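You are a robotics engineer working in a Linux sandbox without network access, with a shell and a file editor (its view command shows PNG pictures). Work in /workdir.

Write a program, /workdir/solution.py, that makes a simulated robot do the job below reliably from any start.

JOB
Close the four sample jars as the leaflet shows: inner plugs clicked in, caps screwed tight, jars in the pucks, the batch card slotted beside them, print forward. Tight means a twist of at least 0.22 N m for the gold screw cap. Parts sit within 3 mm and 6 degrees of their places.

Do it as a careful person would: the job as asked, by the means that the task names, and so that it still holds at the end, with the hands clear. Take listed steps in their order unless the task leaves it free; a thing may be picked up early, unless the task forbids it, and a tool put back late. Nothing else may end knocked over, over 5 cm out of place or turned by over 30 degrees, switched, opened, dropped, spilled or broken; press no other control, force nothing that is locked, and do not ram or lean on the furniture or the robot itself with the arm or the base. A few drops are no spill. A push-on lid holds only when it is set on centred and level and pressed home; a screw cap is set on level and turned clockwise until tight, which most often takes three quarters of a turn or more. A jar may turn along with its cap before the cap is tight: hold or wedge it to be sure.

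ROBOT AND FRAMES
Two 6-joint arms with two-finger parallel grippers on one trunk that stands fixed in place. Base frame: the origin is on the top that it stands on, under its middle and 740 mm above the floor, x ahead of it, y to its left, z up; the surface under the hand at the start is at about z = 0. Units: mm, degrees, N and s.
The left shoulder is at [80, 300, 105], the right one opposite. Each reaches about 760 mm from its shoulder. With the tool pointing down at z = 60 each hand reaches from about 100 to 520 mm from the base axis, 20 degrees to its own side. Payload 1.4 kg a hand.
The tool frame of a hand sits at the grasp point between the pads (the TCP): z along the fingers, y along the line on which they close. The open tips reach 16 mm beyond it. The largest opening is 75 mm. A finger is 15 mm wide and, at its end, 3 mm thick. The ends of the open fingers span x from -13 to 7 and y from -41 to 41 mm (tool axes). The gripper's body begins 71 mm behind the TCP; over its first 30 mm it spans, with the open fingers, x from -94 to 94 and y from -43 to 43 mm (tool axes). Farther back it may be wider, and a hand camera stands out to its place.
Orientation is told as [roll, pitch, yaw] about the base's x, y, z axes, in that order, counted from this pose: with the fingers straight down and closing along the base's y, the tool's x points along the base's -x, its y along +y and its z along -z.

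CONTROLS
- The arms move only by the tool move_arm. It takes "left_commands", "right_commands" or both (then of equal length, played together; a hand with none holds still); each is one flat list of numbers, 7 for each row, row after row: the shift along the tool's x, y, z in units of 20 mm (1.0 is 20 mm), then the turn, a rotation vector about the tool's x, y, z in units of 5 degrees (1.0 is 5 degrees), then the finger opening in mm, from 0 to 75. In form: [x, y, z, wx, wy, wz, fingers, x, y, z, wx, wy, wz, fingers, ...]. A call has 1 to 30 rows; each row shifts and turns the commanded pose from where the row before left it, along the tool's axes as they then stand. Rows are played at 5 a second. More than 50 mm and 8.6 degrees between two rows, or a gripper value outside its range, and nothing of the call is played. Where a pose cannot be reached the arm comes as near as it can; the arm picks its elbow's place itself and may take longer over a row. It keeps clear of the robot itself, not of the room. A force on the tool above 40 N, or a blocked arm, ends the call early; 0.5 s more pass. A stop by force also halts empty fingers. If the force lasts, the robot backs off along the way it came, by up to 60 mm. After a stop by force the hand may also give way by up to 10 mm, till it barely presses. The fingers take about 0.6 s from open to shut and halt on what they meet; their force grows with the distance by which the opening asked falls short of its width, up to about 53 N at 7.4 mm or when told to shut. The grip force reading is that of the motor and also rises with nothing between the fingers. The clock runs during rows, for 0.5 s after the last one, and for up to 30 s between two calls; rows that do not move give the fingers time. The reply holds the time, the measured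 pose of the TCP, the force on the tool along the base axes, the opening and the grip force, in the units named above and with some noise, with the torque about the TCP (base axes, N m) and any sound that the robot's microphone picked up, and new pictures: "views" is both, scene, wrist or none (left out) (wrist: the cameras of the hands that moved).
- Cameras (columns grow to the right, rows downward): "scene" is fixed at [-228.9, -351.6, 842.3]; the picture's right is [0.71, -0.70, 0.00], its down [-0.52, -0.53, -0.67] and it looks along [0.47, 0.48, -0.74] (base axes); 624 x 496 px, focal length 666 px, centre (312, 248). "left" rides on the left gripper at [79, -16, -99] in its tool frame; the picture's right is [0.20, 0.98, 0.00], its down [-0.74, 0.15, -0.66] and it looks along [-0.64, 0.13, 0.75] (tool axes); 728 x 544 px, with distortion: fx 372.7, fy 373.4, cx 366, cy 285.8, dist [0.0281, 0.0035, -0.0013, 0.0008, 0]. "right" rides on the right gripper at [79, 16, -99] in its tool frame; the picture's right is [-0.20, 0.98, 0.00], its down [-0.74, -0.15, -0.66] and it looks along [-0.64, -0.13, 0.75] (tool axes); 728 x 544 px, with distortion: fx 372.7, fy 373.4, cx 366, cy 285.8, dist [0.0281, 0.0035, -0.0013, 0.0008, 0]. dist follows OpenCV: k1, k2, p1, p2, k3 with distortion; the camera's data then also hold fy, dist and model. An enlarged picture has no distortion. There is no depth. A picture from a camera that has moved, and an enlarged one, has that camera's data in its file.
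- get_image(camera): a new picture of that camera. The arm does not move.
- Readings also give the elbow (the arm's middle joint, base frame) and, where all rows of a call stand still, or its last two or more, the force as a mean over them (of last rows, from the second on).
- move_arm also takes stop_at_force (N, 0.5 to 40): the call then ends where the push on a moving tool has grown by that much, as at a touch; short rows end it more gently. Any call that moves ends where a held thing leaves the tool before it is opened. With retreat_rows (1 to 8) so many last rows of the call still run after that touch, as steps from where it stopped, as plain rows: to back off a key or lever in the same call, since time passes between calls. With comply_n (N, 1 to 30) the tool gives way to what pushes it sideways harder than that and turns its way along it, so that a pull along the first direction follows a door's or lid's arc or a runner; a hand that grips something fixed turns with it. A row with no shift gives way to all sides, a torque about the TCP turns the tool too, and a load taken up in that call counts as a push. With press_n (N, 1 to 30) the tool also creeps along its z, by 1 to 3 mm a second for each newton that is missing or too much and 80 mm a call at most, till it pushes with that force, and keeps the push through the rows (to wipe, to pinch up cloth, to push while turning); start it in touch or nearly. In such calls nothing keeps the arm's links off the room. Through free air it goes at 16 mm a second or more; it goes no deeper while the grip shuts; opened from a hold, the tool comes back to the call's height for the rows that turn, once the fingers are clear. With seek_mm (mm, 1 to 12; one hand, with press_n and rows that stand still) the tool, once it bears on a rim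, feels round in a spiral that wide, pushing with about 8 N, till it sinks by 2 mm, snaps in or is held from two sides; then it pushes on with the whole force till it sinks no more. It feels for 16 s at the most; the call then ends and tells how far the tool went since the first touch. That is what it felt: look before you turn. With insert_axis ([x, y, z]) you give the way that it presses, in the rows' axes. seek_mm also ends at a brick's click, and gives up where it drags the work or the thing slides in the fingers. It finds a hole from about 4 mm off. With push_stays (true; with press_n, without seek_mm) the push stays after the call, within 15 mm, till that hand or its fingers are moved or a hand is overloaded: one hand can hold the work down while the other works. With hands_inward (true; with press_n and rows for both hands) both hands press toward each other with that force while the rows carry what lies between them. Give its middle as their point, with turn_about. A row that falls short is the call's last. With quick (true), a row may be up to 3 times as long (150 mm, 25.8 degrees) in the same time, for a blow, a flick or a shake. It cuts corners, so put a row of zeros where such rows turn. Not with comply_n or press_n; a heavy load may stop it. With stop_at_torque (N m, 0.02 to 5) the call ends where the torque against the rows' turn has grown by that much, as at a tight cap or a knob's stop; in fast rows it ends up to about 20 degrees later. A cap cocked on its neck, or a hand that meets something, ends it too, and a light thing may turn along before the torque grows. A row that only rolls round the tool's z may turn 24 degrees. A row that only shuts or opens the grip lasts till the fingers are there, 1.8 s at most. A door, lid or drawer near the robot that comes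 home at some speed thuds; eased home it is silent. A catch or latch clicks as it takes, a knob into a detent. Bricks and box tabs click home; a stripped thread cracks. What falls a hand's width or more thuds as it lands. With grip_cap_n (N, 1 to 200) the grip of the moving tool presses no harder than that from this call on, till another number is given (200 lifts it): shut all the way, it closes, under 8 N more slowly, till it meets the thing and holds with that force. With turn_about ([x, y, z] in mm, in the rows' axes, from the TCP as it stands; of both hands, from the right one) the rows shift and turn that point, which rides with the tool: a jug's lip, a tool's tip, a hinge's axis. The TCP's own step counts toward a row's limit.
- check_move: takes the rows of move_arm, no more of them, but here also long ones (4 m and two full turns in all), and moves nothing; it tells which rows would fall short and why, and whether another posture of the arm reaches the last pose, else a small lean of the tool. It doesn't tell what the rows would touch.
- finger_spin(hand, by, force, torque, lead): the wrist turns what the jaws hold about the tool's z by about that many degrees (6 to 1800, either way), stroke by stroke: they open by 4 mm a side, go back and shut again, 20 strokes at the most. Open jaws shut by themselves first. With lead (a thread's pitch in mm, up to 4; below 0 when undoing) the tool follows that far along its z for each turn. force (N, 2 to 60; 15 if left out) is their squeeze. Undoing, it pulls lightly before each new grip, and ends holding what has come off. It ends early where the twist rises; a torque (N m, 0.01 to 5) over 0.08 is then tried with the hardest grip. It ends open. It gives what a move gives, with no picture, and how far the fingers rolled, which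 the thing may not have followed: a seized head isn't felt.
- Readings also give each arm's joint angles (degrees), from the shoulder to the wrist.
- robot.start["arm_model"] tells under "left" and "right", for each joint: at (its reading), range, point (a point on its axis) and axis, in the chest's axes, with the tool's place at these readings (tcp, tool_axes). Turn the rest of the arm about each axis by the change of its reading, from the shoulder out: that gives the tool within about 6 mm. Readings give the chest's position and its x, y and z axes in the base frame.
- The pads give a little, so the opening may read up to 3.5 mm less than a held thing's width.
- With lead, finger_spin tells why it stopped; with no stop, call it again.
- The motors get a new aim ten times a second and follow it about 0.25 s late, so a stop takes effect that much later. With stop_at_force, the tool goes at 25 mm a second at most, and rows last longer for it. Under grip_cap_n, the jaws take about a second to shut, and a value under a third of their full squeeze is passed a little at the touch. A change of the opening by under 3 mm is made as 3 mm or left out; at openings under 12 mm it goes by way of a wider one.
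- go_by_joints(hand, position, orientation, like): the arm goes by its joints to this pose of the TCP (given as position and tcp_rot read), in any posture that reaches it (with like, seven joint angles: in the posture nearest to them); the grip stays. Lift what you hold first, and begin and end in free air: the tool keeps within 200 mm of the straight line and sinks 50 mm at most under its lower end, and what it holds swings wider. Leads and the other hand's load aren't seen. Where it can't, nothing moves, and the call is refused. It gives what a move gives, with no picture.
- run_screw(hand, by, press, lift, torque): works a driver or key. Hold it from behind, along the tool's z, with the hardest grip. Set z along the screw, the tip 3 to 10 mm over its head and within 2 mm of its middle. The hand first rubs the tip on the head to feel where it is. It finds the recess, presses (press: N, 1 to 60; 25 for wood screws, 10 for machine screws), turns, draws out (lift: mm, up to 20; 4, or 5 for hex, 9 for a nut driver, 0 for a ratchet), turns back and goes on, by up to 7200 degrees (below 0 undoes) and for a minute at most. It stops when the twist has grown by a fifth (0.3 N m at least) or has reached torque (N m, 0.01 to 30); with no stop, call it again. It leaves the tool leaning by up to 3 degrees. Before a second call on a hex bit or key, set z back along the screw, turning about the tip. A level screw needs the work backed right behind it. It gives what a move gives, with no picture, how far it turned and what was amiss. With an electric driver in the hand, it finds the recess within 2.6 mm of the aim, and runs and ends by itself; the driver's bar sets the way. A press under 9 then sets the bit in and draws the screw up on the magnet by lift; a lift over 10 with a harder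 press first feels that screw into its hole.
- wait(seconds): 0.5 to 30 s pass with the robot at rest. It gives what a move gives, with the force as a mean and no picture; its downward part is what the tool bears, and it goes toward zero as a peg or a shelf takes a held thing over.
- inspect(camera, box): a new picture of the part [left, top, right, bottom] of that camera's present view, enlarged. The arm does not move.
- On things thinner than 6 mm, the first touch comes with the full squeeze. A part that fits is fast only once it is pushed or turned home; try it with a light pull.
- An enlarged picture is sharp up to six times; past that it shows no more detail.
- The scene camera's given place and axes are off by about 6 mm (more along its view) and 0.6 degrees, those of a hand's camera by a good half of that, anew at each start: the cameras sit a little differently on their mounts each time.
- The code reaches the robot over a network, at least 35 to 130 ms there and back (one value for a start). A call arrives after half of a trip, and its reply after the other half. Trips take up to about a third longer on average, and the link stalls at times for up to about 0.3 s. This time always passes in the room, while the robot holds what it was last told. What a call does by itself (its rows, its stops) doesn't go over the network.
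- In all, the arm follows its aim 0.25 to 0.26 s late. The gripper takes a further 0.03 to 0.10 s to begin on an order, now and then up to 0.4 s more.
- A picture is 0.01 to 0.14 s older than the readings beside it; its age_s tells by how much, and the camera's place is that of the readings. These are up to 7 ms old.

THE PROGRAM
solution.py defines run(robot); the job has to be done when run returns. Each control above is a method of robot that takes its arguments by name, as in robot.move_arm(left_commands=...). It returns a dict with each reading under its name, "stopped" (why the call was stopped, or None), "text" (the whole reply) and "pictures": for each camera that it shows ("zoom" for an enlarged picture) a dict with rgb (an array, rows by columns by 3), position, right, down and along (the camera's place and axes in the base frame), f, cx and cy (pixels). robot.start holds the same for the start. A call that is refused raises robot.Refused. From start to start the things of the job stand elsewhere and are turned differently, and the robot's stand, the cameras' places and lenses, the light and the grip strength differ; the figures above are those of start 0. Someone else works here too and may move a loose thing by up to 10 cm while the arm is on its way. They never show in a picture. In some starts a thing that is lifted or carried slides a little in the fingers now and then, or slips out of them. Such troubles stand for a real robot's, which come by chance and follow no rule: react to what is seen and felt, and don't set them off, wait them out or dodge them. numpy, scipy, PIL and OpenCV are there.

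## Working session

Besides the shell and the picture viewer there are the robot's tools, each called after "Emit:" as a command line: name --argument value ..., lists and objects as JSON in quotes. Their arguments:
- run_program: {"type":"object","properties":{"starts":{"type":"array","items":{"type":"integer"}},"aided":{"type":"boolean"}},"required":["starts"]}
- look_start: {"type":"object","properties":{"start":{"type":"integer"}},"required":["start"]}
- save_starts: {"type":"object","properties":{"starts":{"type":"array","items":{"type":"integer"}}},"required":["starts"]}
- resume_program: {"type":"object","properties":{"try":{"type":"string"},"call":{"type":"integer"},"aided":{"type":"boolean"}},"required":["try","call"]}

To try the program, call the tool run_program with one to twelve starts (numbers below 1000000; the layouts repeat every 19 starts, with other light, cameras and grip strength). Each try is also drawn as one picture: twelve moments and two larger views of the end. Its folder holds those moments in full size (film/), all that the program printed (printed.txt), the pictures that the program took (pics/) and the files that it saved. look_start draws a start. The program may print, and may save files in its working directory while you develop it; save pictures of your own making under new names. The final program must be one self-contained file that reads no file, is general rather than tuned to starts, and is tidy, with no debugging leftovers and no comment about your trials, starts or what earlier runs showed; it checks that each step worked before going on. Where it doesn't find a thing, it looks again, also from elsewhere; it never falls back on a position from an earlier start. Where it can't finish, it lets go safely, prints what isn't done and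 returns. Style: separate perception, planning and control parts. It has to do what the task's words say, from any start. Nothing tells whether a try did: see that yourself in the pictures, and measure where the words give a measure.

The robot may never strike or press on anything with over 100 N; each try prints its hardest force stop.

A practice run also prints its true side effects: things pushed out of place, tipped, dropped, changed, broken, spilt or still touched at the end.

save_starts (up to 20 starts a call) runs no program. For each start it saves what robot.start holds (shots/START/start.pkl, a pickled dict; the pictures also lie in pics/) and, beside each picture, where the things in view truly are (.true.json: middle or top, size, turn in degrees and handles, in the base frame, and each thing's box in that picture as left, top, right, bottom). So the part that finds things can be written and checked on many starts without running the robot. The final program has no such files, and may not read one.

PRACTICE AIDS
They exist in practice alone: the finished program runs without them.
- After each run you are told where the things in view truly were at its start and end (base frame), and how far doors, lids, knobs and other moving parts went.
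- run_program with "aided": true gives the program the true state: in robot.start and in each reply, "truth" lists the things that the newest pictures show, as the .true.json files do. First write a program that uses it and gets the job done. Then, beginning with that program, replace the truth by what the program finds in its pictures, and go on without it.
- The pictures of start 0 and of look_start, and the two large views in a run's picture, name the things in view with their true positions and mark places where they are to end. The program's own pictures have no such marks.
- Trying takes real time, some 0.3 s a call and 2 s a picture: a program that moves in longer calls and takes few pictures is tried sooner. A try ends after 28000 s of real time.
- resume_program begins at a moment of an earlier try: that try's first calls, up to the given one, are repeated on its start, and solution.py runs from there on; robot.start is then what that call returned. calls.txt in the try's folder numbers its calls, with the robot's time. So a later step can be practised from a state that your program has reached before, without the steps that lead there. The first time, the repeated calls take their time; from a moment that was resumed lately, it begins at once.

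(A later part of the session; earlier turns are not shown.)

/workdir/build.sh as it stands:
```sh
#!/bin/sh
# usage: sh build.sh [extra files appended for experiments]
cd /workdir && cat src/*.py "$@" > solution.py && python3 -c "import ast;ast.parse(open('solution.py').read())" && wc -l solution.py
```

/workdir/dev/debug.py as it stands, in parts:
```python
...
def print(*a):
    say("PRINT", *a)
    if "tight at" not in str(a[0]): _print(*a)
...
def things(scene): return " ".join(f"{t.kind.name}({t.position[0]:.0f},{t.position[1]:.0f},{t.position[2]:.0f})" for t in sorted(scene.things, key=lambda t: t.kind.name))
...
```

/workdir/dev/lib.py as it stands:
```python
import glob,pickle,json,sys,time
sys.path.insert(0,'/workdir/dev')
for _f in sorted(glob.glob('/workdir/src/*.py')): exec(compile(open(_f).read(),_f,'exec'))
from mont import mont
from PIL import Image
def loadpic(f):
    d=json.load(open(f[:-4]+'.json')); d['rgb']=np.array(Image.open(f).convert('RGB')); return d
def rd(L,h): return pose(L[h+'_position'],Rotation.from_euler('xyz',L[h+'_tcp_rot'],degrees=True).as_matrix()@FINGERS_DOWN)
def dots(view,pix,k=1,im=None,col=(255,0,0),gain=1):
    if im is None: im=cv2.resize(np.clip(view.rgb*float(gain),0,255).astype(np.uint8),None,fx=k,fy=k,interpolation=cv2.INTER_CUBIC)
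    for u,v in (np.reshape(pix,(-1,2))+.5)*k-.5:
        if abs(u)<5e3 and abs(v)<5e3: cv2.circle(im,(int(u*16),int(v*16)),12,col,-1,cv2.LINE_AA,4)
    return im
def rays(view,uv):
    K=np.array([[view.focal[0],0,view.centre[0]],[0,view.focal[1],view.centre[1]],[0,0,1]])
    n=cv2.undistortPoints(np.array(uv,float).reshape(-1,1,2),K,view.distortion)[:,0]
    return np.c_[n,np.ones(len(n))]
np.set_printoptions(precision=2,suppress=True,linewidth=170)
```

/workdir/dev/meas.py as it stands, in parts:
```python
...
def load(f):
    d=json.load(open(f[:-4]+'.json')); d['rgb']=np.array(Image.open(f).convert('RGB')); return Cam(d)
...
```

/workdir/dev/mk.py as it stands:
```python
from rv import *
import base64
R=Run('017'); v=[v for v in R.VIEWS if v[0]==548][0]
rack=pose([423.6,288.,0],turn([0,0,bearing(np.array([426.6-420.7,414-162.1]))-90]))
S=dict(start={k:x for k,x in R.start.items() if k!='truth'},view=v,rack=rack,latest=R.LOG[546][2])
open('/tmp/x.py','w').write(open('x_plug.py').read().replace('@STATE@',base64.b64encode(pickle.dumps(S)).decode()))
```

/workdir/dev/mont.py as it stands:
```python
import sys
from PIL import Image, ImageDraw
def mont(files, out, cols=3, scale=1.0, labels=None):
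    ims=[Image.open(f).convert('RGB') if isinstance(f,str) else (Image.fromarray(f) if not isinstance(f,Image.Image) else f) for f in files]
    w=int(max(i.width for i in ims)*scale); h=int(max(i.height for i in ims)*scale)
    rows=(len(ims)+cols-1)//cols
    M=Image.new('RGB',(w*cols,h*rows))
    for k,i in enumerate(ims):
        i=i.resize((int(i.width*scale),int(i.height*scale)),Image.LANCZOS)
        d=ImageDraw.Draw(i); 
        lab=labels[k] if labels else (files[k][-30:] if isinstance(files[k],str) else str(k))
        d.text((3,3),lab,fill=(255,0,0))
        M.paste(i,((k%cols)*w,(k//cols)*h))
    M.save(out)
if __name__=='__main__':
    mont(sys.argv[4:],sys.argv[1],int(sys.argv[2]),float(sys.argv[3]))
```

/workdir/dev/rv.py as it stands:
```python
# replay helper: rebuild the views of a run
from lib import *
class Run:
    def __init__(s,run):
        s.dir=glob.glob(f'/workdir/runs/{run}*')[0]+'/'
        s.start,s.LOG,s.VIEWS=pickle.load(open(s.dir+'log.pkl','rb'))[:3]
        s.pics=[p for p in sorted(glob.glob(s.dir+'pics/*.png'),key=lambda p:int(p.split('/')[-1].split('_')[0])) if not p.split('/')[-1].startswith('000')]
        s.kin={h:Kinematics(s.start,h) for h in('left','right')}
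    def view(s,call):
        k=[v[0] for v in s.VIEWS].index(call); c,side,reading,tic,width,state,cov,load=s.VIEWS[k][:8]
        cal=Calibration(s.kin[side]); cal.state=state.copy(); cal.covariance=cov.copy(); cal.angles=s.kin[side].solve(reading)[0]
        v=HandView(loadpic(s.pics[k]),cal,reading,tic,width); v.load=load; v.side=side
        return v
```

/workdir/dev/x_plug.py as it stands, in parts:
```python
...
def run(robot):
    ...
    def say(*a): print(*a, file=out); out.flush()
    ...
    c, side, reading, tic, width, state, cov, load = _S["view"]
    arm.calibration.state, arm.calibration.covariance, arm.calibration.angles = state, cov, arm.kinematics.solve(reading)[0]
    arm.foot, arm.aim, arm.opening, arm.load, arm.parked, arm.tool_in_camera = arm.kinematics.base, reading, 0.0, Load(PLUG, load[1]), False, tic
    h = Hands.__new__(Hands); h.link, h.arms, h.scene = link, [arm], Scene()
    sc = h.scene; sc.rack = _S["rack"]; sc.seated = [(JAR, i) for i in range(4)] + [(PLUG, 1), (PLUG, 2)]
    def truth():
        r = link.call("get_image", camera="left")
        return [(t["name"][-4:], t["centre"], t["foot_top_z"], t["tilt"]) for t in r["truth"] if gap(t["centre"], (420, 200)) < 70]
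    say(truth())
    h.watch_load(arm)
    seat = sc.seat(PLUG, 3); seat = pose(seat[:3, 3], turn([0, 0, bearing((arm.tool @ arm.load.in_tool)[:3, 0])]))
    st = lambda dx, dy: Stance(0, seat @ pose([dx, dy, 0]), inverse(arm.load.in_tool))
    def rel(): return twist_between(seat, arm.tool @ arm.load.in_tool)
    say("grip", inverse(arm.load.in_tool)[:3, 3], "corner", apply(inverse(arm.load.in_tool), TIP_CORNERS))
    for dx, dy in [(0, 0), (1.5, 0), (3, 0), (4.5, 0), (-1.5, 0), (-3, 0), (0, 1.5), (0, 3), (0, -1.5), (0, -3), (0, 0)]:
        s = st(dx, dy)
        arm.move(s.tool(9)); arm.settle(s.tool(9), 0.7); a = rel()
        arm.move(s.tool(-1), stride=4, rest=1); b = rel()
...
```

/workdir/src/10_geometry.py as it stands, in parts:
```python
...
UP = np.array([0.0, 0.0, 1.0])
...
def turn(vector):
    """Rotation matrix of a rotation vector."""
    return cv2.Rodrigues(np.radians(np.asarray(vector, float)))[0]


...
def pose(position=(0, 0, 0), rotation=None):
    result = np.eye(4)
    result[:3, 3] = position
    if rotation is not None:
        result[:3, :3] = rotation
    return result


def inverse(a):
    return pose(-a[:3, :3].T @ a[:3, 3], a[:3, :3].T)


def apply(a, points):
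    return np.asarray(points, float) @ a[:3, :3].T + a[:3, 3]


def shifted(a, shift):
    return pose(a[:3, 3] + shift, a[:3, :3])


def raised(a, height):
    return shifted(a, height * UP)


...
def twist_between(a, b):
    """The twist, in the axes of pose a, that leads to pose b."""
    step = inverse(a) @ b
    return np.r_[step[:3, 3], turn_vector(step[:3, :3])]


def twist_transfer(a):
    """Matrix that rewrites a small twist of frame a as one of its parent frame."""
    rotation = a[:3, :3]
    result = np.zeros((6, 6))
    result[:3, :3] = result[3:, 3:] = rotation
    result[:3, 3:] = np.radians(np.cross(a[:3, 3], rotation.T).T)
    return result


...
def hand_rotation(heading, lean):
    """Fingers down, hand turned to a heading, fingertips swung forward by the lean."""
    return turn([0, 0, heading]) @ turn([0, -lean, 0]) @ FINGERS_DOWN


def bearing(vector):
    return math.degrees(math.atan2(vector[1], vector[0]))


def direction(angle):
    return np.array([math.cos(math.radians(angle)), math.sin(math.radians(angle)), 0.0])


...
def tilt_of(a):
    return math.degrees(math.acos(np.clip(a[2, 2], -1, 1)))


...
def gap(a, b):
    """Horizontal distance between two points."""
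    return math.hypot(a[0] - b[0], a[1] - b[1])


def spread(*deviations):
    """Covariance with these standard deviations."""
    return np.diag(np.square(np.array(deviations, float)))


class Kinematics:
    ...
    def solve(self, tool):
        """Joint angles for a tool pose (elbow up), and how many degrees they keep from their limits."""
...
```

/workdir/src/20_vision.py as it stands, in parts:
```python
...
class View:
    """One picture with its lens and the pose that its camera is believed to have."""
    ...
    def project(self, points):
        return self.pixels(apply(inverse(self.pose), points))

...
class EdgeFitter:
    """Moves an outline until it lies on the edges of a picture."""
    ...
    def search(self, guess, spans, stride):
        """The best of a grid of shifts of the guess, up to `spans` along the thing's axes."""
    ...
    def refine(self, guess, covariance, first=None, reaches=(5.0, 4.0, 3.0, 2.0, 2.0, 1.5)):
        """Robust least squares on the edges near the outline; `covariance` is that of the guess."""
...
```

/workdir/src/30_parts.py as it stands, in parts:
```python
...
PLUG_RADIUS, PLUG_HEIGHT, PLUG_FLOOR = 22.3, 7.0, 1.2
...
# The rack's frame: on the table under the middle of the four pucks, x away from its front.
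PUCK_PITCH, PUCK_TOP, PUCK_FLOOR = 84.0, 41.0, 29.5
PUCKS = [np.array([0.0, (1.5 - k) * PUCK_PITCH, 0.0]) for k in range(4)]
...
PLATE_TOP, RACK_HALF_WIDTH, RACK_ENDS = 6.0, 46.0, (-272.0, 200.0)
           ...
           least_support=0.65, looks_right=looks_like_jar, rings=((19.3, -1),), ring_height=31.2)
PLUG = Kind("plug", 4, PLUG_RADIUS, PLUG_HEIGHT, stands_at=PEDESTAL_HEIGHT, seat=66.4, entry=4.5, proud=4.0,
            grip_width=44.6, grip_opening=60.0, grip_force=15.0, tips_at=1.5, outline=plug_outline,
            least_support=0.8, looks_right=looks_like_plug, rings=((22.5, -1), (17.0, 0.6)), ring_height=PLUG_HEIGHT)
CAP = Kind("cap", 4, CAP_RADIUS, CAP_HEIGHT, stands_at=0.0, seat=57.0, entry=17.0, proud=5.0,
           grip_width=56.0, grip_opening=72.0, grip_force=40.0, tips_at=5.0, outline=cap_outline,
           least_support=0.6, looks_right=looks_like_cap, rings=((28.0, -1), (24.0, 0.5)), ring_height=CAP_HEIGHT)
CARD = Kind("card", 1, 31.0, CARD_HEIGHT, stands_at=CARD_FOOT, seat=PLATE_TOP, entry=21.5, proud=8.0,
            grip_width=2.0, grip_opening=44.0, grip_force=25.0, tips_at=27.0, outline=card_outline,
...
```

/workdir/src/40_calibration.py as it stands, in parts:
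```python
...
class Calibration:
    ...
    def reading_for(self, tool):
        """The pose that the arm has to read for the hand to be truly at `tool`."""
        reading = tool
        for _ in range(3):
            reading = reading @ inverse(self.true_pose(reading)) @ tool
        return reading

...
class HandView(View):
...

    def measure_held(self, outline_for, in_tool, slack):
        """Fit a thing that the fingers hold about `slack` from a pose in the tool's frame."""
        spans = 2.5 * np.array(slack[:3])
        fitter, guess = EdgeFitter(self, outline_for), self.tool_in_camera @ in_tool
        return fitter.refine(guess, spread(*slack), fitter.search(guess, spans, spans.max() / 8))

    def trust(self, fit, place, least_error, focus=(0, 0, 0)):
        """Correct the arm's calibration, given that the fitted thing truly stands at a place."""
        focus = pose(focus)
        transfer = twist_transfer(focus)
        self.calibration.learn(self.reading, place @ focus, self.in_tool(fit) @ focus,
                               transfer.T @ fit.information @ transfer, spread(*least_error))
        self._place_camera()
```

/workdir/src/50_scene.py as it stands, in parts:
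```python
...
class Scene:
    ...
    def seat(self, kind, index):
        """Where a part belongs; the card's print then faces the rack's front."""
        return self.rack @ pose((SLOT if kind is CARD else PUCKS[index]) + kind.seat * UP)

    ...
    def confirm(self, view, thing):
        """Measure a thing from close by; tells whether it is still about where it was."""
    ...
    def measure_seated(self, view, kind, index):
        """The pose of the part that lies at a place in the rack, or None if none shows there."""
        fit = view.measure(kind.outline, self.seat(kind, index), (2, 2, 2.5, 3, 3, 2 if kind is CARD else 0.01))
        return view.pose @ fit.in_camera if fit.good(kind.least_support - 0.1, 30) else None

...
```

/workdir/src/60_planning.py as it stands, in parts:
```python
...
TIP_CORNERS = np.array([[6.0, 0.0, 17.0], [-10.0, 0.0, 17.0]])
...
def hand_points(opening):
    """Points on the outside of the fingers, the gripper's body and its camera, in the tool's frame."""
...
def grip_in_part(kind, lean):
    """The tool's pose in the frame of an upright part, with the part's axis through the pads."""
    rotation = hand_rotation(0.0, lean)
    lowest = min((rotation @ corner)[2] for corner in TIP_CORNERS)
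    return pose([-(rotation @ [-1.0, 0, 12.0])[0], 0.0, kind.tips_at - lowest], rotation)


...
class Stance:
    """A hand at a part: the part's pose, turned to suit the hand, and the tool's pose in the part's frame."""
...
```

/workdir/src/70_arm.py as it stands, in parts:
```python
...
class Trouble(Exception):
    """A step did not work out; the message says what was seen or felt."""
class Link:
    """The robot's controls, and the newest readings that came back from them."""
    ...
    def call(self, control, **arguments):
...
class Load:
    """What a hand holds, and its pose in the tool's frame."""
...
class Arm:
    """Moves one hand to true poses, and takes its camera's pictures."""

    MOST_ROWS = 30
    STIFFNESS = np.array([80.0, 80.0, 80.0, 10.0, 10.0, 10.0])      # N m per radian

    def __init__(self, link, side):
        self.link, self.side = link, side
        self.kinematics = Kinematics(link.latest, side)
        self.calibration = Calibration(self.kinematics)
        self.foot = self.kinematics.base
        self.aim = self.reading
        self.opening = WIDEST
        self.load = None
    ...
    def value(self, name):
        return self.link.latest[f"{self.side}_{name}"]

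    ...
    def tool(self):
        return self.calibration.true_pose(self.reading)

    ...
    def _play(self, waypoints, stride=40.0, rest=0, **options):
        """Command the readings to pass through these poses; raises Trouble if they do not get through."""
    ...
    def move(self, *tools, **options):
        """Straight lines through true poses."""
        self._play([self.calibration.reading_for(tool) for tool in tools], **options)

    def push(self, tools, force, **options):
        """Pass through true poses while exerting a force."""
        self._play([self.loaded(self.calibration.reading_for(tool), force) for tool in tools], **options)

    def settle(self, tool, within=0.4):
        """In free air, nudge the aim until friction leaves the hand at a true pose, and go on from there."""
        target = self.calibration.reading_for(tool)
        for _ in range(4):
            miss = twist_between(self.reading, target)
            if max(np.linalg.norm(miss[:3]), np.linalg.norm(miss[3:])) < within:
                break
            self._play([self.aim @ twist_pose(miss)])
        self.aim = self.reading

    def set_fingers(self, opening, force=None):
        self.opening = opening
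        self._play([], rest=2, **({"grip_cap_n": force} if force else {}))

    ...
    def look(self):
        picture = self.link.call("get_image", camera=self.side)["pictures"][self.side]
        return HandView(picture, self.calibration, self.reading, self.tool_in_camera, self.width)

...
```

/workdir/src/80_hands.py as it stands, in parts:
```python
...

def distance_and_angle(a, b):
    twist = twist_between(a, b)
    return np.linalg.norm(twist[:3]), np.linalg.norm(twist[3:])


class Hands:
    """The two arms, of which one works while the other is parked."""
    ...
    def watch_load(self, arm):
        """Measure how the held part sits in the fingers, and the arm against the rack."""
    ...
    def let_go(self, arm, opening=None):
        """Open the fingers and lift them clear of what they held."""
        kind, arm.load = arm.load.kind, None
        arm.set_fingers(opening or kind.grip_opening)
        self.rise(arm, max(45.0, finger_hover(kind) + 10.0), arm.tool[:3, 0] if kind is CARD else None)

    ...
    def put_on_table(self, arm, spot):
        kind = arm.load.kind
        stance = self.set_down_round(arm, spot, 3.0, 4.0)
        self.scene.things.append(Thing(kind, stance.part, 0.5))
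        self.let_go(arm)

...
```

```bash
cd /workdir && python3 - <<'E'
import re
def sub(f,a,b,n=1):
    s=open(f).read(); assert a in s,(f,a); open(f,'w').write(s.replace(a,b) if n==0 else s.replace(a,b,n))
f='src/30_parts.py'
sub(f,"84.0, 41.0, 29.5","84.0, 41.0, 30.0")
sub(f,"seat=66.4, entry=4.5, proud=4.0,\n            grip_width=44.6, grip_opening=60.0, grip_force=15.0, tips_at=1.5","seat=66.5, entry=4.5, proud=3.2,\n            grip_width=44.6, grip_opening=60.0, grip_force=15.0, tips_at=3.3")
sub(f,"seat=57.0, entry=17.0","seat=57.5, entry=16.5")
sub(f,"seat=PLATE_TOP, entry=21.5, proud=8.0","seat=12.0, entry=15.5, proud=3.0")
f='src/40_calibration.py'
s=open(f).read(); i=s.index("    def measure_held"); j=s.index("    def trust")
s=s[:i]+'''    def measure_held(self, outline_for, in_tool, slack):
        """Fit a thing that the fingers hold: at a pose in the tool's frame, or slid by about `slack`."""
        fitter, guess, spans = EdgeFitter(self, outline_for), self.tool_in_camera @ in_tool, 2.5 * np.array(slack[:3])
        unmoved = fitter.refine(guess, spread(*slack) / 9.0, reaches=(3.0, 2.0, 2.0, 1.5))
        slid = fitter.refine(guess, spread(*slack), fitter.search(guess, spans, spans.max() / 8))
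        return slid if slid.count > 1.08 * unmoved.count else unmoved

'''+s[j:]
open(f,'w').write(s)
f='src/70_arm.py'
s=open(f).read(); i=s.index("    def settle"); j=s.index("    def set_fingers")
s=s[:i]+'''    def settle(self, tool, within=0.7):
        """In free air, nudge the aim until friction leaves the hand at a true pose, and go on from there."""
        target, first_aim = self.calibration.reading_for(tool), self.aim
        for _ in range(3):
            if max(distance_and_angle(self.reading, target)) < within:
                break
            nudged = self.aim @ inverse(self.reading) @ target
            if distance_and_angle(first_aim, nudged)[0] > self.MOST_NUDGE:
                self._play([first_aim])
                raise Trouble(f"something is in the way of the {self.side} hand")
            self._play([nudged])
        self.aim = self.reading

'''+s[j:]
s=s.replace("    MOST_ROWS = 30\n","    MOST_ROWS = 30\n    MOST_NUDGE = 14.0\n")
open(f,'w').write(s)
sub('src/80_hands.py','''def distance_and_angle(a, b):
    twist = twist_between(a, b)
    return np.linalg.norm(twist[:3]), np.linalg.norm(twist[3:])


''','')
sub('src/10_geometry.py','''def twist_transfer(a):''','''def distance_and_angle(a, b):
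    twist = twist_between(a, b)
    return np.linalg.norm(twist[:3]), np.linalg.norm(twist[3:])


def twist_transfer(a):''')
s=open('dev/x_plug.py').read(); i=s.index('    say(truth())\n    h.watch_load')
open('dev/x_plug2.py','w').write(s[:i]+'''    seat = sc.seat(PLUG, 3); head = bearing((arm.tool @ arm.load.in_tool)[:3, 0]); seat = pose(seat[:3, 3], turn([0, 0, head]))
    def pl(): return [t[1:] for t in truth() if t[0] == "plug" and t[1][1] < 210]
    def rel(): return twist_between(seat, arm.tool @ arm.load.in_tool)
    def seen():
        p = sc.measure_seated(h.look(arm), PLUG, 3); say("   seen", None if p is None else (apply(inverse(seat), p[:3, 3]), (seat[:3, :3].T @ p[:3, 2]) * 57.3), pl()); return p
    def release(dx, dy):
        s = Stance(0, seat @ pose([dx, dy, 0]), inverse(arm.load.in_tool))
        arm.move(s.tool(7)); arm.settle(s.tool(7)); a = rel()
        arm.move(s.tool(-1.5), stride=4, rest=1); b = rel()
        arm.move(s.tool(b[2] + 1.0)); c = rel()
        say((dx, dy), "tips", apply(inverse(arm.load.in_tool), TIP_CORNERS)[0, 2].round(1), "hover", a[:3], "touch", b[:3], "eased", c[:3], arm.value("force"))
        h.let_go(arm); return seen()
    def nudge(p):
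        rot = hand_rotation(head, 12); out = (p[:3, 3] - seat[:3, 3]) * [1, 1, 0]; high = -p[:3, 2] * [1, 1, 0]; high /= np.linalg.norm(high)
        at = apply(p, PLUG_HEIGHT * UP) + 15 * high; at[2] = 78
        top = pose(at - rot @ TIP_CORNERS[0], rot)
        arm.set_fingers(0, 10); arm.move(raised(top, 10), stride=15); arm.settle(raised(top, 10))
        arm.push([top], -2 * UP, stride=3, rest=1); say("   pressed", arm.tool[:3, 3] - top[:3, 3], pl())
        end = shifted(top, -out - 2 * high - 3.5 * UP)
        arm.push([end], -2 * UP, stride=1.5, rest=1); say("   dragged", arm.tool[:3, 3] - end[:3, 3], pl())
        arm.opening = 0; arm.move(raised(end, 15), stride=8); arm.opening = 60; arm.move(raised(end, 50), rest=2)
        return seen()
    def repick(p, tips, lean=12):
        g = raised(grip_in_part(PLUG, lean), tips - PLUG.tips_at); s = Stance(0, pose([p[0, 3], p[1, 3], 67.2], seat[:3, :3]), g)
        arm.move(s.tool(8), stride=15); arm.settle(s.tool(8)); arm.move(s.tool(0), stride=4); arm.settle(s.tool(0), 0.5)
        arm.set_fingers(0, 15); arm.load = Load(PLUG, inverse(arm.tool) @ s.part); w = arm.width
        arm.move(s.tool(12), stride=6, rest=1); was = arm.load.in_tool
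        say("  repick", tips, lean, "tips", apply(inverse(was), TIP_CORNERS)[0, 2].round(1), "w", w, arm.width, pl())
        h.watch_load(arm); say("   slid", twist_between(was, arm.load.in_tool))
    h.watch_load(arm); p = release(0, 0)
    for k, (dx, dy) in enumerate([(0, 0), (0, 1.5), (0, -2.2), (2, 0), (0, -3.2), (-3.5, 0), (0, 4.5), (3.5, 0), (0, 0)]):
        repick(p, 4.8 if k < 8 else 4.5, 12 if k < 8 else 26)
        p = release(dx, dy)
        for _ in range(2):
            if p is not None and tilt_of(p) > 3: p = nudge(p)
        if p is None: break
''')
E
cd dev && sed -i "s/open('x_plug.py')/open(sys.argv[1])/" mk.py && python3 mk.py x_plug2.py && cd .. && sh build.sh /tmp/x.py
```

```text
1874 solution.py
```

Emit:
resume_program --try "017_start14" --call 548 --aided true

```text
start 14: the program crashed; ended at 608 s after 15 calls; force stops 0; side effects: none; picture: runs/019_start14/film.png
truly, at the start (base frame, mm): sample jar middle [234.0, 332.0, 21.0], turned 86.0 degrees; sample jar middle [292.0, 241.0, 21.0], turned 4.0 degrees; sample jar middle [178.0, 173.0, 21.0], turned -93.0 degrees; sample jar middle [316.0, 138.0, 21.0], turned -163.0 degrees; batch card middle [514.0, -51.0, 47.0], turned -92.0 degrees; white inner plug middle [268.0, 521.0, 24.0], turned -112.0 degrees; gold screw cap middle [222.0, 88.0, 11.0], turned -110.0 degrees; white inner plug middle [244.0, 460.0, 24.0], turned -112.0 degrees; gold screw cap middle [116.0, 77.0, 11.0], turned -99.0 degrees; white inner plug middle [329.0, 496.0, 24.0], turned -112.0 degrees; gold screw cap middle [352.0, -3.0, 11.0], turned 85.0 degrees; white inner plug middle [305.0, 435.0, 24.0], turned -112.0 degrees; gold screw cap middle [216.0, -100.0, 11.0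], turned 150.0 degrees; plug board middle [286.0, 478.0, 10.0], turned -112.0 degrees; card stand middle [514.0, -51.0, 14.0], turned -92.0 degrees
truly, at the end (base frame, mm): sample jar middle [420.0, 249.0, 51.0], turned 3.0 degrees; sample jar middle [421.0, 416.0, 51.0], turned 67.0 degrees; sample jar middle [420.0, 163.0, 51.0], turned -112.0 degrees; sample jar middle [420.0, 332.0, 51.0], turned -85.0 degrees; batch card middle [514.0, -51.0, 47.0], turned -92.0 degrees; white inner plug middle [420.0, 163.0, 71.0], turned -174.0 degrees; gold screw cap middle [222.0, 88.0, 11.0], turned -110.0 degrees; white inner plug middle [420.0, 332.0, 70.0], turned -128.0 degrees; gold screw cap middle [116.0, 77.0, 11.0], turned -99.0 degrees; gold screw cap middle [352.0, -3.0, 11.0], turned 85.0 degrees; white inner plug middle [420.0, 249.0, 70.0], turned -151.0 degrees; gold screw cap middle [216.0, -100.0, 11.0], turned 150.0 degrees; card stand middle [514.0, -51.0, 14.0], turned -92.0 degrees; leaflet middle [642.0, 298.0, 133.0], turned -94.0 degrees; plug board middle [286.0, 478.0, 10.0], turned -112.0 degrees
Traceback (most recent call last):
  File "solution.py", line 1870, in run
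    repick(p, 4.8 if k < 8 else 4.5, 12 if k < 8 else 26)
    ~~~~~~^^^^^^^^^^^^^^^^^^^^^^^^^^^^^^^^^^^^^^^^^^^^^^^
  File "solution.py", line 1865, in repick
    arm.move(s.tool(12), stride=6, rest=1); was = arm.load.in_tool
    ~~~~~~~~^^^^^^^^^^^^^^^^^^^^^^^^^^^^^^
  File "solution.py", line 1335, in move
    self._play([self.calibration.reading_for(tool) for tool in tools], **options)
    ~~~~~~~~~~^^^^^^^^^^^^^^^^^^^^^^^^^^^^^^^^^^^^^^^^^^^^^^^^^^^^^^^^^^^^^^^^^^^
  File "solution.py", line 1330, in _play
    raise Trouble(f"the {self.side} arm {reply['stopped'] or 'could not reach a pose'}")
<run_path>.Trouble: the left arm stopped in row 3 (left hand): the held thing left the tool; the commanded pose is now the measured one
```

```bash
cd /workdir; cat runs/019_start14/dev.txt | cut -c1-330
```

```text
(0, 0) tips 0.8 hover [-0.4  0.5  7.3] touch [0.1 0.2 2.7] eased [-0.5  1.1  4.9] [-2.8, 1.9, -2.7]
   seen (array([1. , 0.2, 0.6]), array([-0.6, -0.1, 57.3])) [([421.0, 164.0, 71.0], [67.0, 74.0], 0)]
```

```bash
cd /workdir && python3 - <<'E'
s=open('dev/x_plug2.py').read(); i=s.index('    h.watch_load(arm); p = release(0, 0)')
open('dev/x_plug3.py','w').write(s[:i]+'''    h.watch_load(arm)
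    h.put_on_table(arm, pose([310, 180, 0])); th = sc.things[-1]
    def tp(): return [(t["centre"], t["foot_top_z"], t["tilt"]) for t in link.call("get_image", camera="left")["truth"] if t["name"].endswith("plug") and gap(t["centre"], (310, 180)) < 60]
    for lean, tips in [(12, 4.5), (12, 3.8), (12, 3.2), (12, 2.6), (26, 3.5), (26, 2.8), (26, 2.0), (0, 4.5), (0, 3.8)]:
        try:
            g = raised(grip_in_part(PLUG, lean), tips - PLUG.tips_at)
            s = Stance(0, pose(th.position, turn([0, 0, bearing(th.position - arm.foot)])), g)
            arm.opening = 60; arm.move(s.tool(30), stride=15); sc.confirm(h.look(arm), th); s.part = pose(th.position, s.part[:3, :3])
            arm.move(s.tool(10)); arm.settle(s.tool(10)); arm.move(s.tool(-tips - 2.5), stride=4, rest=1)
            table = apply(arm.tool, TIP_CORNERS)[:, 2].min(); f = arm.value("force")[2]
            arm.move(s.tool(5), stride=5); arm.move(s.tool(0), stride=3); arm.settle(s.tool(0), 0.4)
            at = apply(arm.tool, TIP_CORNERS)[:, 2].min()
            arm.set_fingers(0, 15); arm.load = Load(PLUG, inverse(arm.tool) @ s.part); w = arm.width
            say(lean, tips, "table touch at", table.round(1), f, "tips", at.round(1), "after grip", apply(arm.tool, TIP_CORNERS)[:, 2].min().round(1), "w", w, arm.value("finger_force"))
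            arm.move(s.tool(12), stride=6, rest=1); was = arm.load.in_tool
            arm.move(s.tool(12, 15), s.tool(12, -15), s.tool(12)); h.watch_load(arm)
            say("   slid", twist_between(was, arm.load.in_tool), "tips", apply(inverse(arm.load.in_tool), TIP_CORNERS)[:, 2].min().round(1), arm.width, tp())
            arm.move(s.tool(0), stride=4, rest=1)
        except Trouble as t:
            say("   TROUBLE", t, arm.width)
        arm.load = None; arm.set_fingers(60)
''')
E
cd dev && python3 mk.py x_plug3.py && cd .. && sh build.sh /tmp/x.py
```

```text
1888 solution.py
```

Emit:
resume_program --try "017_start14" --call 548 --aided true

```text
start 14: the program ran to its end; ended at 766 s after 168 calls; force stops 0; side effects: none; picture: runs/020_start14/film.png
truly, at the start (base frame, mm): sample jar middle [234.0, 332.0, 21.0], turned 86.0 degrees; sample jar middle [292.0, 241.0, 21.0], turned 4.0 degrees; sample jar middle [178.0, 173.0, 21.0], turned -93.0 degrees; sample jar middle [316.0, 138.0, 21.0], turned -163.0 degrees; batch card middle [514.0, -51.0, 47.0], turned -92.0 degrees; white inner plug middle [268.0, 521.0, 24.0], turned -112.0 degrees; gold screw cap middle [222.0, 88.0, 11.0], turned -110.0 degrees; white inner plug middle [244.0, 460.0, 24.0], turned -112.0 degrees; gold screw cap middle [116.0, 77.0, 11.0], turned -99.0 degrees; white inner plug middle [329.0, 496.0, 24.0], turned -112.0 degrees; gold screw cap middle [352.0, -3.0, 11.0], turned 85.0 degrees; white inner plug middle [305.0, 435.0, 24.0], turned -112.0 degrees; gold screw cap middle [216.0, -100.0, 11.0], turned 150.0 degrees; plug board middle [286.0, 478.0, 10.0], turned -112.0 degrees; card stand middle [514.0, -51.0, 14.0], turned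 -92.0 degrees
truly, at the end (base frame, mm): sample jar middle [420.0, 249.0, 51.0], turned 3.0 degrees; sample jar middle [421.0, 416.0, 51.0], turned 67.0 degrees; sample jar middle [421.0, 163.0, 51.0], turned -111.0 degrees; sample jar middle [420.0, 332.0, 51.0], turned -85.0 degrees; batch card middle [514.0, -51.0, 47.0], turned -92.0 degrees; white inner plug middle [316.0, 179.0, 4.0], turned -180.0 degrees; gold screw cap middle [222.0, 88.0, 11.0], turned -110.0 degrees; white inner plug middle [420.0, 332.0, 70.0], turned -128.0 degrees; gold screw cap middle [116.0, 77.0, 11.0], turned -99.0 degrees; gold screw cap middle [352.0, -3.0, 11.0], turned 85.0 degrees; white inner plug middle [420.0, 249.0, 70.0], turned -151.0 degrees; gold screw cap middle [216.0, -100.0, 11.0], turned 150.0 degrees; plug board middle [286.0, 478.0, 10.0], turned -112.0 degrees; card stand middle [514.0, -51.0, 14.0], turned -92.0 degrees; leaflet middle [642.0, 298.0, 133.0], turned -94.0 degrees
```

```bash
cd /workdir; cat runs/020_start14/dev.txt | cut -c1-330
```

```text
12 4.5 table touch at -0.7 1.5 tips 4.5 after grip 4.3 w 42.9 11.7
   TROUBLE the left arm stopped in row 3 (left hand): the held thing left the tool; the commanded pose is now the measured one 25.8
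12 3.8 table touch at -0.1 0.6 tips 3.5 after grip 4.2 w 43.1 13.6
   slid [ 0.4  1.3  0.8 -0.1 -0.5 -0. ] tips 3.4 43.1 [([313.0, 177.0, 16.0], [13.0, 20.0], 0)]
12 3.2 table touch at 1.5 -0.1 tips 2.8 after grip 4.3 w 42.9 13.8
   slid [ 0.4  0.2  0.2  0.2 -0.6  0. ] tips 4.1 42.9 [([315.0, 176.0, 16.0], [12.0, 20.0], 0)]
12 2.6 table touch at -0.6 2.5 tips 2.7 after grip 1.7 w 43.1 13.9
   slid [ 0.  -0.4  0.2  0.  -0.4 -0. ] tips 1.5 43.1 [([314.0, 176.0, 14.0], [11.0, 18.0], 0)]
26 3.5 table touch at -0.9 3.4 tips 1.9 after grip 2.5 w 43.1 14.1
   slid [ 0.1  0.1 -0.  -0.1 -0.7 -0. ] tips 2.5 43.1 [([316.0, 175.0, 17.0], [14.0, 21.0], 0)]
26 2.8 table touch at -0.6 3.5 tips 2.8 after grip 2.7 w 43.1 11.9
   slid [ 0.1 -0.5 -0.1  0.1 -0.7 -0. ] tips 2.8 43.1 [([315.0, 175.0, 15.0], [11.0, 19.0], 0)]
26 2.0 table touch at -0.2 0.7 tips 1.7 after grip 1.5 w 43.1 13.8
   slid [-0.3 -0.5 -0.1  0.  -0.6  0. ] tips 1.6 43.1 [([315.0, 174.0, 17.0], [13.0, 21.0], 0)]
0 4.5 table touch at 6.5 6.8 tips 6.0 after grip 6.4 w 0.0 0.4
   slid [ 7.9 -0.4 -1.4  0.2 -3.1  0. ] tips 7.8 0.0 [([315.0, 173.0, 4.0], [0.0, 7.0], 0)]
0 3.8 table touch at 6.0 4.1 tips 5.7 after grip 5.0 w 43.1 12.8
   TROUBLE the left arm stopped in row 3 (left hand): the held thing left the tool; the commanded pose is now the measured one 27.2
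```

```bash
cd /workdir/dev && python3 - <<'E'
from rv import *
R=Run('017'); K=R.kin['left']; print(K.limits.T, K.base)
for lean in (0,12):
    p=np.array([315,174,0.]); T=pose(p,turn([0,0,bearing(p-K.base)]))@grip_in_part(PLUG,lean); print(K.solve(T))
E
ls ../runs/020_start14/pics | tail -14; tail -32 ../runs/020_start14/calls.txt | head -5
```

```text
[[-148.  -88.    2.  -88.    2. -118.]
 [ 173.  118.  175.   88.  178.  118.]] [ 60. 300.   0.]
(array([ 26.29,  16.49, 110.06,  53.46,  90.  ,  -0.  ]), np.float64(34.538782934221274))
(array([ 26.29,   5.15, 122.64,  40.23,  90.  ,  -0.  ]), np.float64(47.773740854281044))
717_left.json
717_left.png
730_left.json
730_left.png
731_left.json
731_left.png
735_left.json
735_left.png
750_left.json
750_left.png
751_left.json
751_left.png
755_left.json
755_left.png
685 730.9 s move_arm
686 731.6 s move_arm
687 732.4 s move_arm
688 733.2 s move_arm
689 734.9 s move_arm
```

View /workdir/runs/020_start14/film.png

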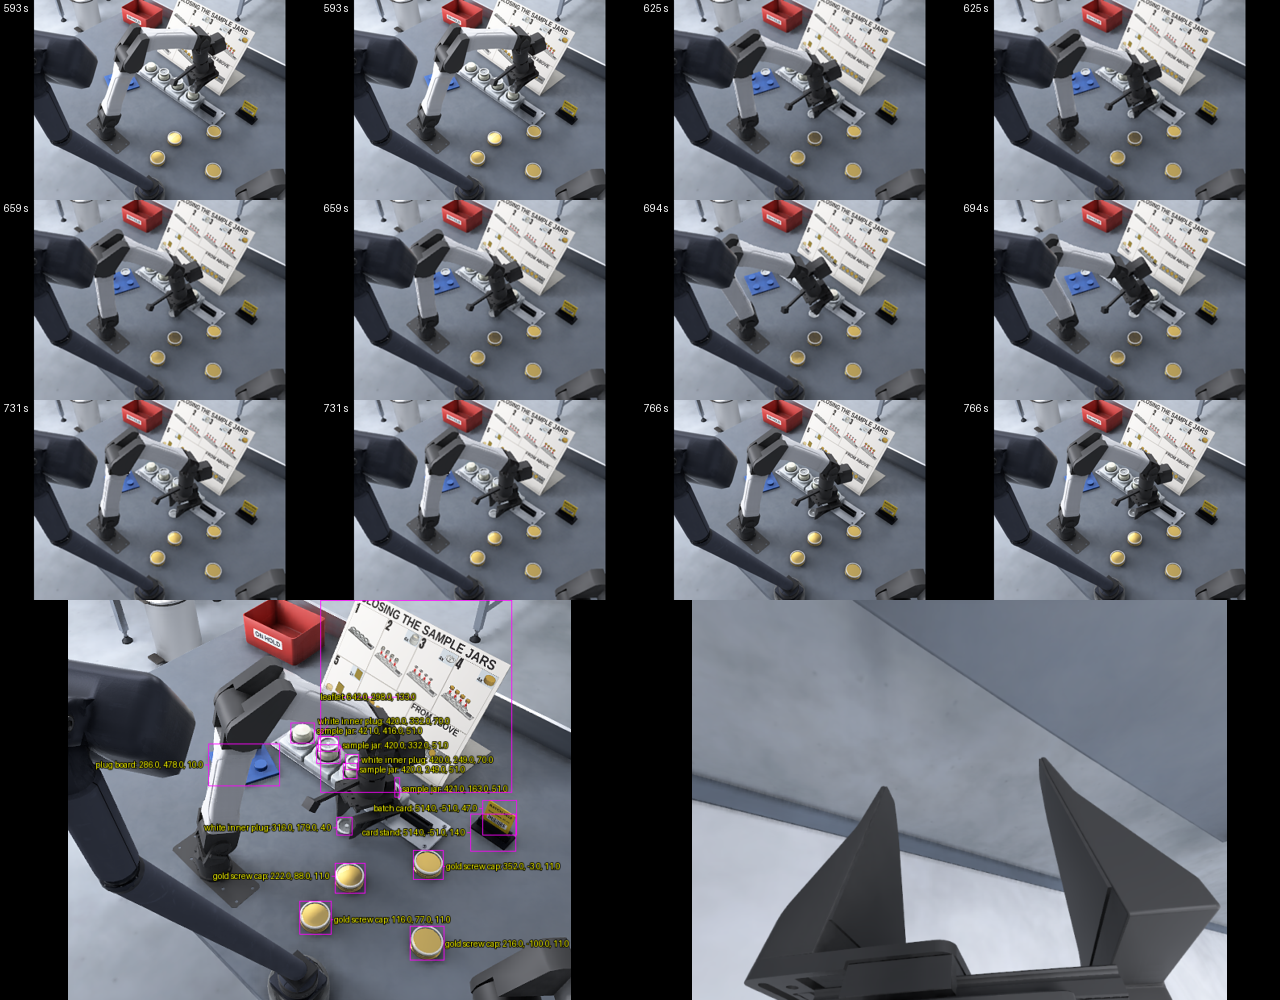

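```bash
cd /workdir/dev && ls ../runs/020_start14/film; python3 - <<'E'
from lib import *
a=Image.open('../runs/020_start14/pics/755_left.png').convert('RGB'); b=Image.open('../runs/020_start14/pics/751_left.png').convert('RGB')
f=sorted(glob.glob('../runs/020_start14/film/*'))
c=Image.open(f[-1] if 'end' not in f[-1] else f[-3]).convert('RGB'); print(f[-1],c.size)
w,h=c.size; c=c.crop((int(w*.4),int(h*.25),int(w*.8),int(h*.65))).resize((728*2,1156),Image.LANCZOS)
im=Image.new('RGB',(1456,544+1156)); im.paste(a.rotate(180),(0,0)); im.paste(b.rotate(180),(728,0)); im.paste(c,(0,544))
Image.fromarray((255*(np.array(im)/255.)**0.6).astype(np.uint8)).save('/tmp/a.png')
E
```

```text
00_593s.png
01_593s.png
02_625s.png
03_625s.png
04_659s.png
05_659s.png
06_694s.png
07_694s.png
08_731s.png
09_731s.png
10_766s.png
11_766s.png
../runs/020_start14/film/11_766s.png (640, 400)
```

View /tmp/a.png

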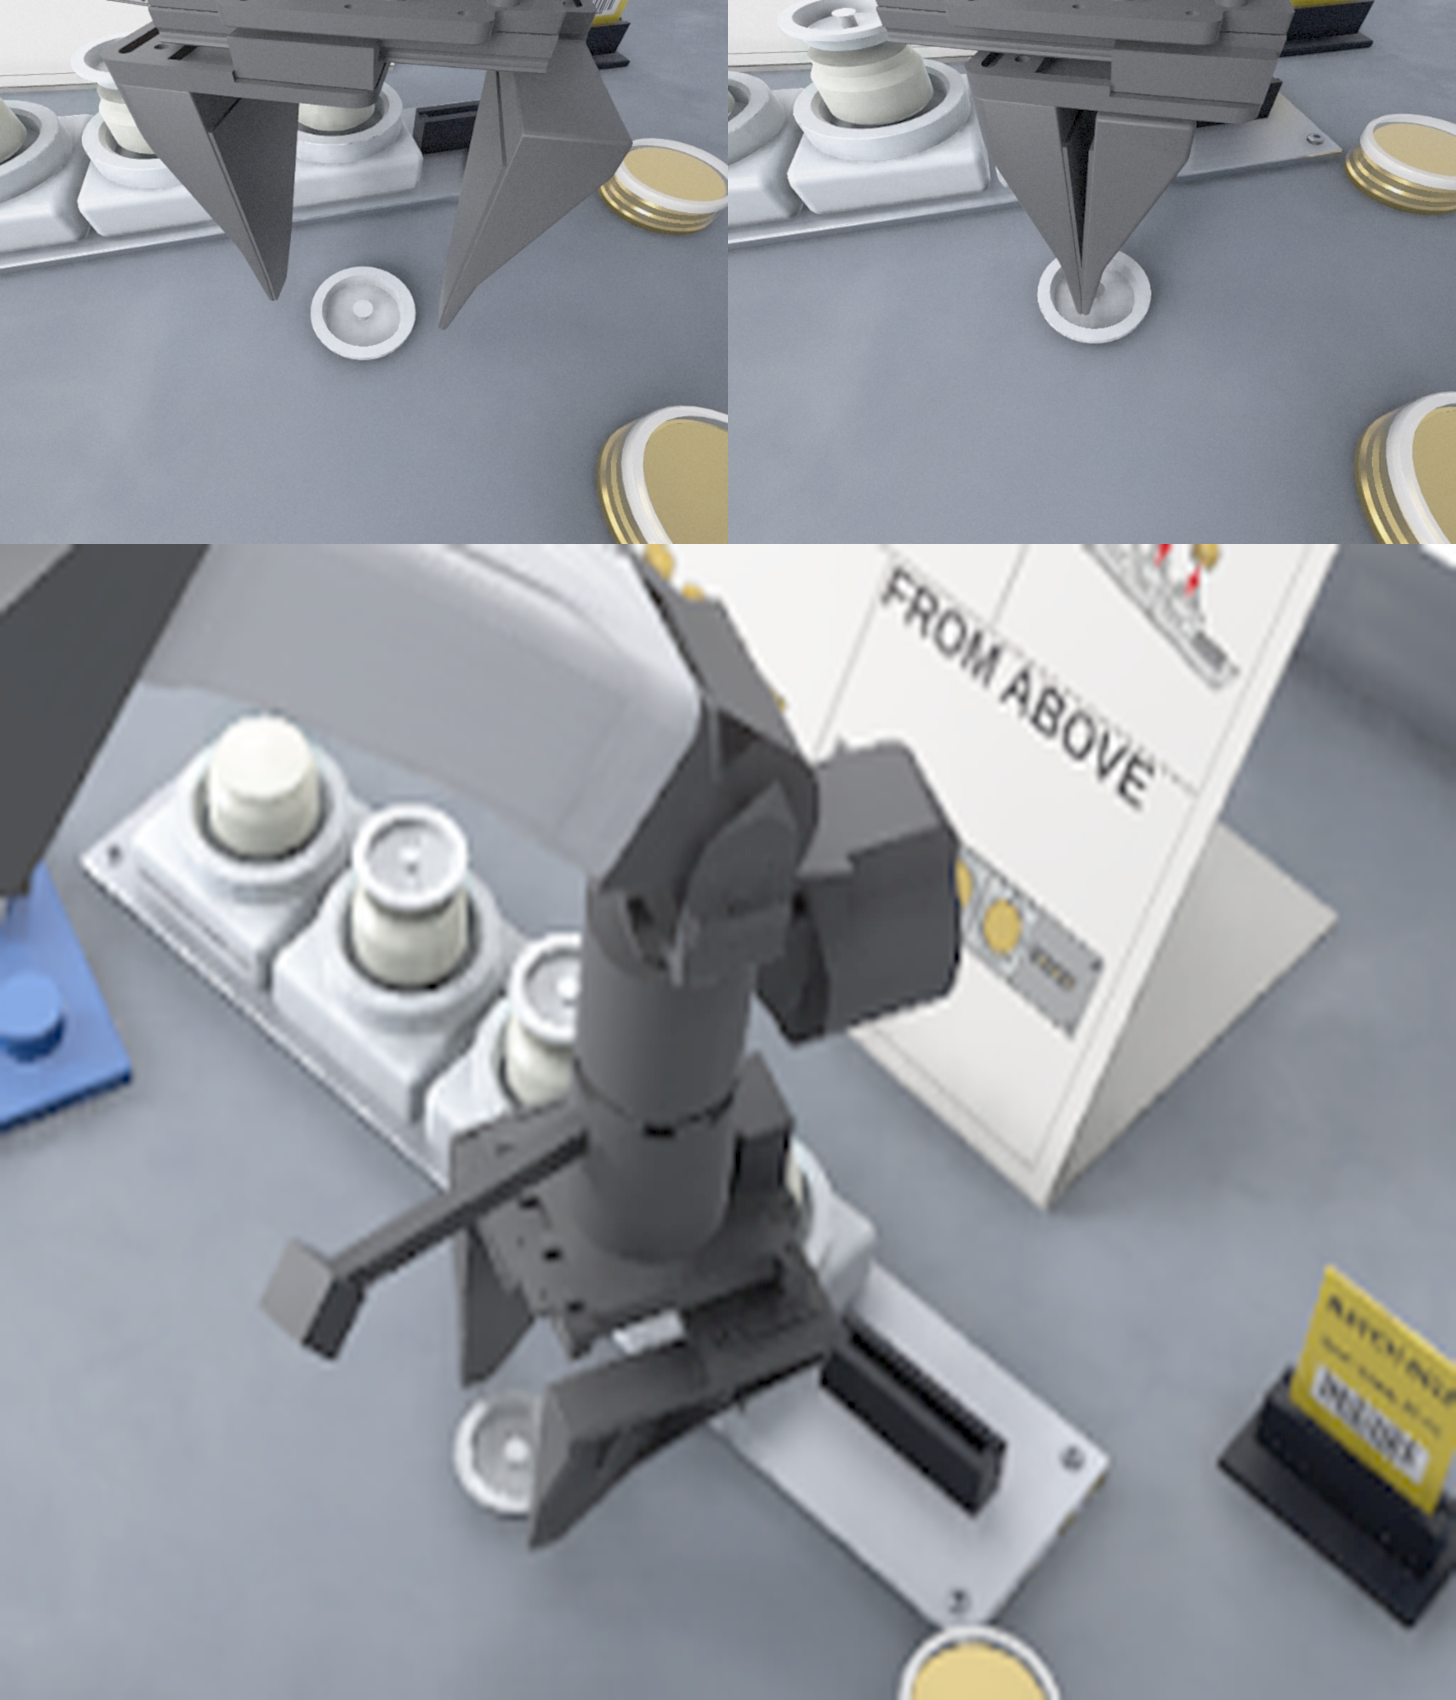

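```bash
cd /workdir && cat > dev/x_side.py <<'E'


import pickle
def run(robot):
    link = Link(robot); L, R = Arm(link, "left"), Arm(link, "right"); out = []
    eye = np.array(robot.start["pictures"]["scene"]["position"])
    R.move(raised(R.tool, 30))
    for at, axis, heading in (((330, 130, 170), 1, -45), ((330, 130, 170), 2, 45)):
        at = np.array(at, float); ray = (at - eye) / np.linalg.norm(at - eye)
        if axis == 1:
            y = ray; x = -direction(heading); x = x - y * (x @ y); x /= np.linalg.norm(x); rot = np.array([x, y, np.cross(x, y)]).T
            rot = rot if rot[2, 2] < 0 else rot @ np.diag([1, -1, -1])
            tool = pose(at, rot)
        else:
            tool = pose(at, hand_rotation(45, 0))
        for opening in (75, 20):
            L.opening = opening
            try: L.move(raised(L.tool, 30), tool, rest=3)
            except Trouble as t: print(t)
            r = link.call("get_image", camera="scene"); v = View(r["pictures"]["scene"]); u, w = v.project(apply(L.tool, [-20, 0, -60]))
            r = link.call("inspect", camera="scene", box=[int(u - 110), int(max(0, w - 110)), int(u + 110), int(w + 110)])
            out.append((L.tool, opening, r["pictures"]["zoom"]))
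    pickle.dump(out, open("side.pkl", "wb"))
E
sh build.sh dev/x_side.py
```

```text
1841 solution.py
```

Emit:
run_program --starts '[0]' --aided true

```text
start 0: the program crashed; ended at 1 s after 1 calls; force stops 0; side effects: none; picture: runs/021_start0/film.png
truly, at the start (base frame, mm): sample jar middle [252.0, 96.0, 21.0], turned 75.0 degrees; sample jar middle [336.0, 122.0, 21.0], turned -65.0 degrees; sample jar middle [164.0, 10.0, 21.0], turned 106.0 degrees; sample jar middle [281.0, -8.0, 21.0], turned -142.0 degrees; batch card middle [479.0, -231.0, 47.0], turned -121.0 degrees; white inner plug middle [252.0, 378.0, 24.0], turned -96.0 degrees; gold screw cap middle [120.0, -80.0, 11.0], turned 8.0 degrees; white inner plug middle [244.0, 312.0, 24.0], turned -96.0 degrees; gold screw cap middle [196.0, -183.0, 11.0], turned -4.0 degrees; white inner plug middle [317.0, 370.0, 24.0], turned -96.0 degrees; gold screw cap middle [353.0, -156.0, 11.0], turned -110.0 degrees; white inner plug middle [310.0, 305.0, 24.0], turned -96.0 degrees; gold screw cap middle [384.0, -259.0, 11.0], turned 74.0 degrees; card stand middle [479.0, -231.0, 14.0], turned -121.0 degrees; plug board middle [281.0, 341.0, 10.0], turned -96.0 degrees; leaflet middle [628.0, 124.0, 133.0], turned -95.0 degrees
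truly, at the end (base frame, mm): sample jar middle [252.0, 96.0, 21.0], turned 75.0 degrees; sample jar middle [336.0, 122.0, 21.0], turned -65.0 degrees; sample jar middle [164.0, 10.0, 21.0], turned 106.0 degrees; sample jar middle [281.0, -8.0, 21.0], turned -142.0 degrees; batch card middle [479.0, -231.0, 47.0], turned -121.0 degrees; white inner plug middle [252.0, 378.0, 24.0], turned -96.0 degrees; gold screw cap middle [120.0, -80.0, 11.0], turned 8.0 degrees; white inner plug middle [244.0, 312.0, 24.0], turned -96.0 degrees; gold screw cap middle [196.0, -183.0, 11.0], turned -4.0 degrees; white inner plug middle [317.0, 370.0, 24.0], turned -96.0 degrees; gold screw cap middle [353.0, -156.0, 11.0], turned -110.0 degrees; white inner plug middle [310.0, 305.0, 24.0], turned -96.0 degrees; gold screw cap middle [384.0, -259.0, 11.0], turned 74.0 degrees; plug board middle [281.0, 341.0, 10.0], turned -96.0 degrees; card stand middle [479.0, -231.0, 14.0], turned -121.0 degrees; leaflet middle [628.0, 124.0, 133.0], turned -95.0 degrees
Traceback (most recent call last):
  File "solution.py", line 1825, in run
    R.move(raised(R.tool, 30))
    ~~~~~~^^^^^^^^^^^^^^^^^^^^
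  File "solution.py", line 1335, in move
    self._play([self.calibration.reading_for(tool) for tool in tools], **options)
    ~~~~~~~~~~^^^^^^^^^^^^^^^^^^^^^^^^^^^^^^^^^^^^^^^^^^^^^^^^^^^^^^^^^^^^^^^^^^^
  File "solution.py", line 1330, in _play
    raise Trouble(f"the {self.side} arm {reply['stopped'] or 'could not reach a pose'}")
<run_path>.Trouble: the right arm could not reach a pose
```

```bash
cd /workdir/dev && python3 - <<'E'
from lib import *
out=pickle.load(open(glob.glob('../runs/021*/side.pkl')[0],'rb')); ims=[]
for T,o,p in out:
    v=View(p); im=(255*(v.rgb/255.)**0.55).astype(np.uint8).copy(); print(im.shape)
    ims.append(dots(v,v.project(apply(T,hand_points(o))),1,im))
Image.fromarray(np.vstack([np.hstack([i[:,:min(i.shape[1] for i in ims)][:min(i.shape[0] for i in ims)] for i in ims[k:k+2]]) for k in (0,2)])).save('/tmp/a.png')
E
```

```text
Traceback (most recent call last):
  File "<stdin>", line 2, in <module>
IndexError: list index out of range
```

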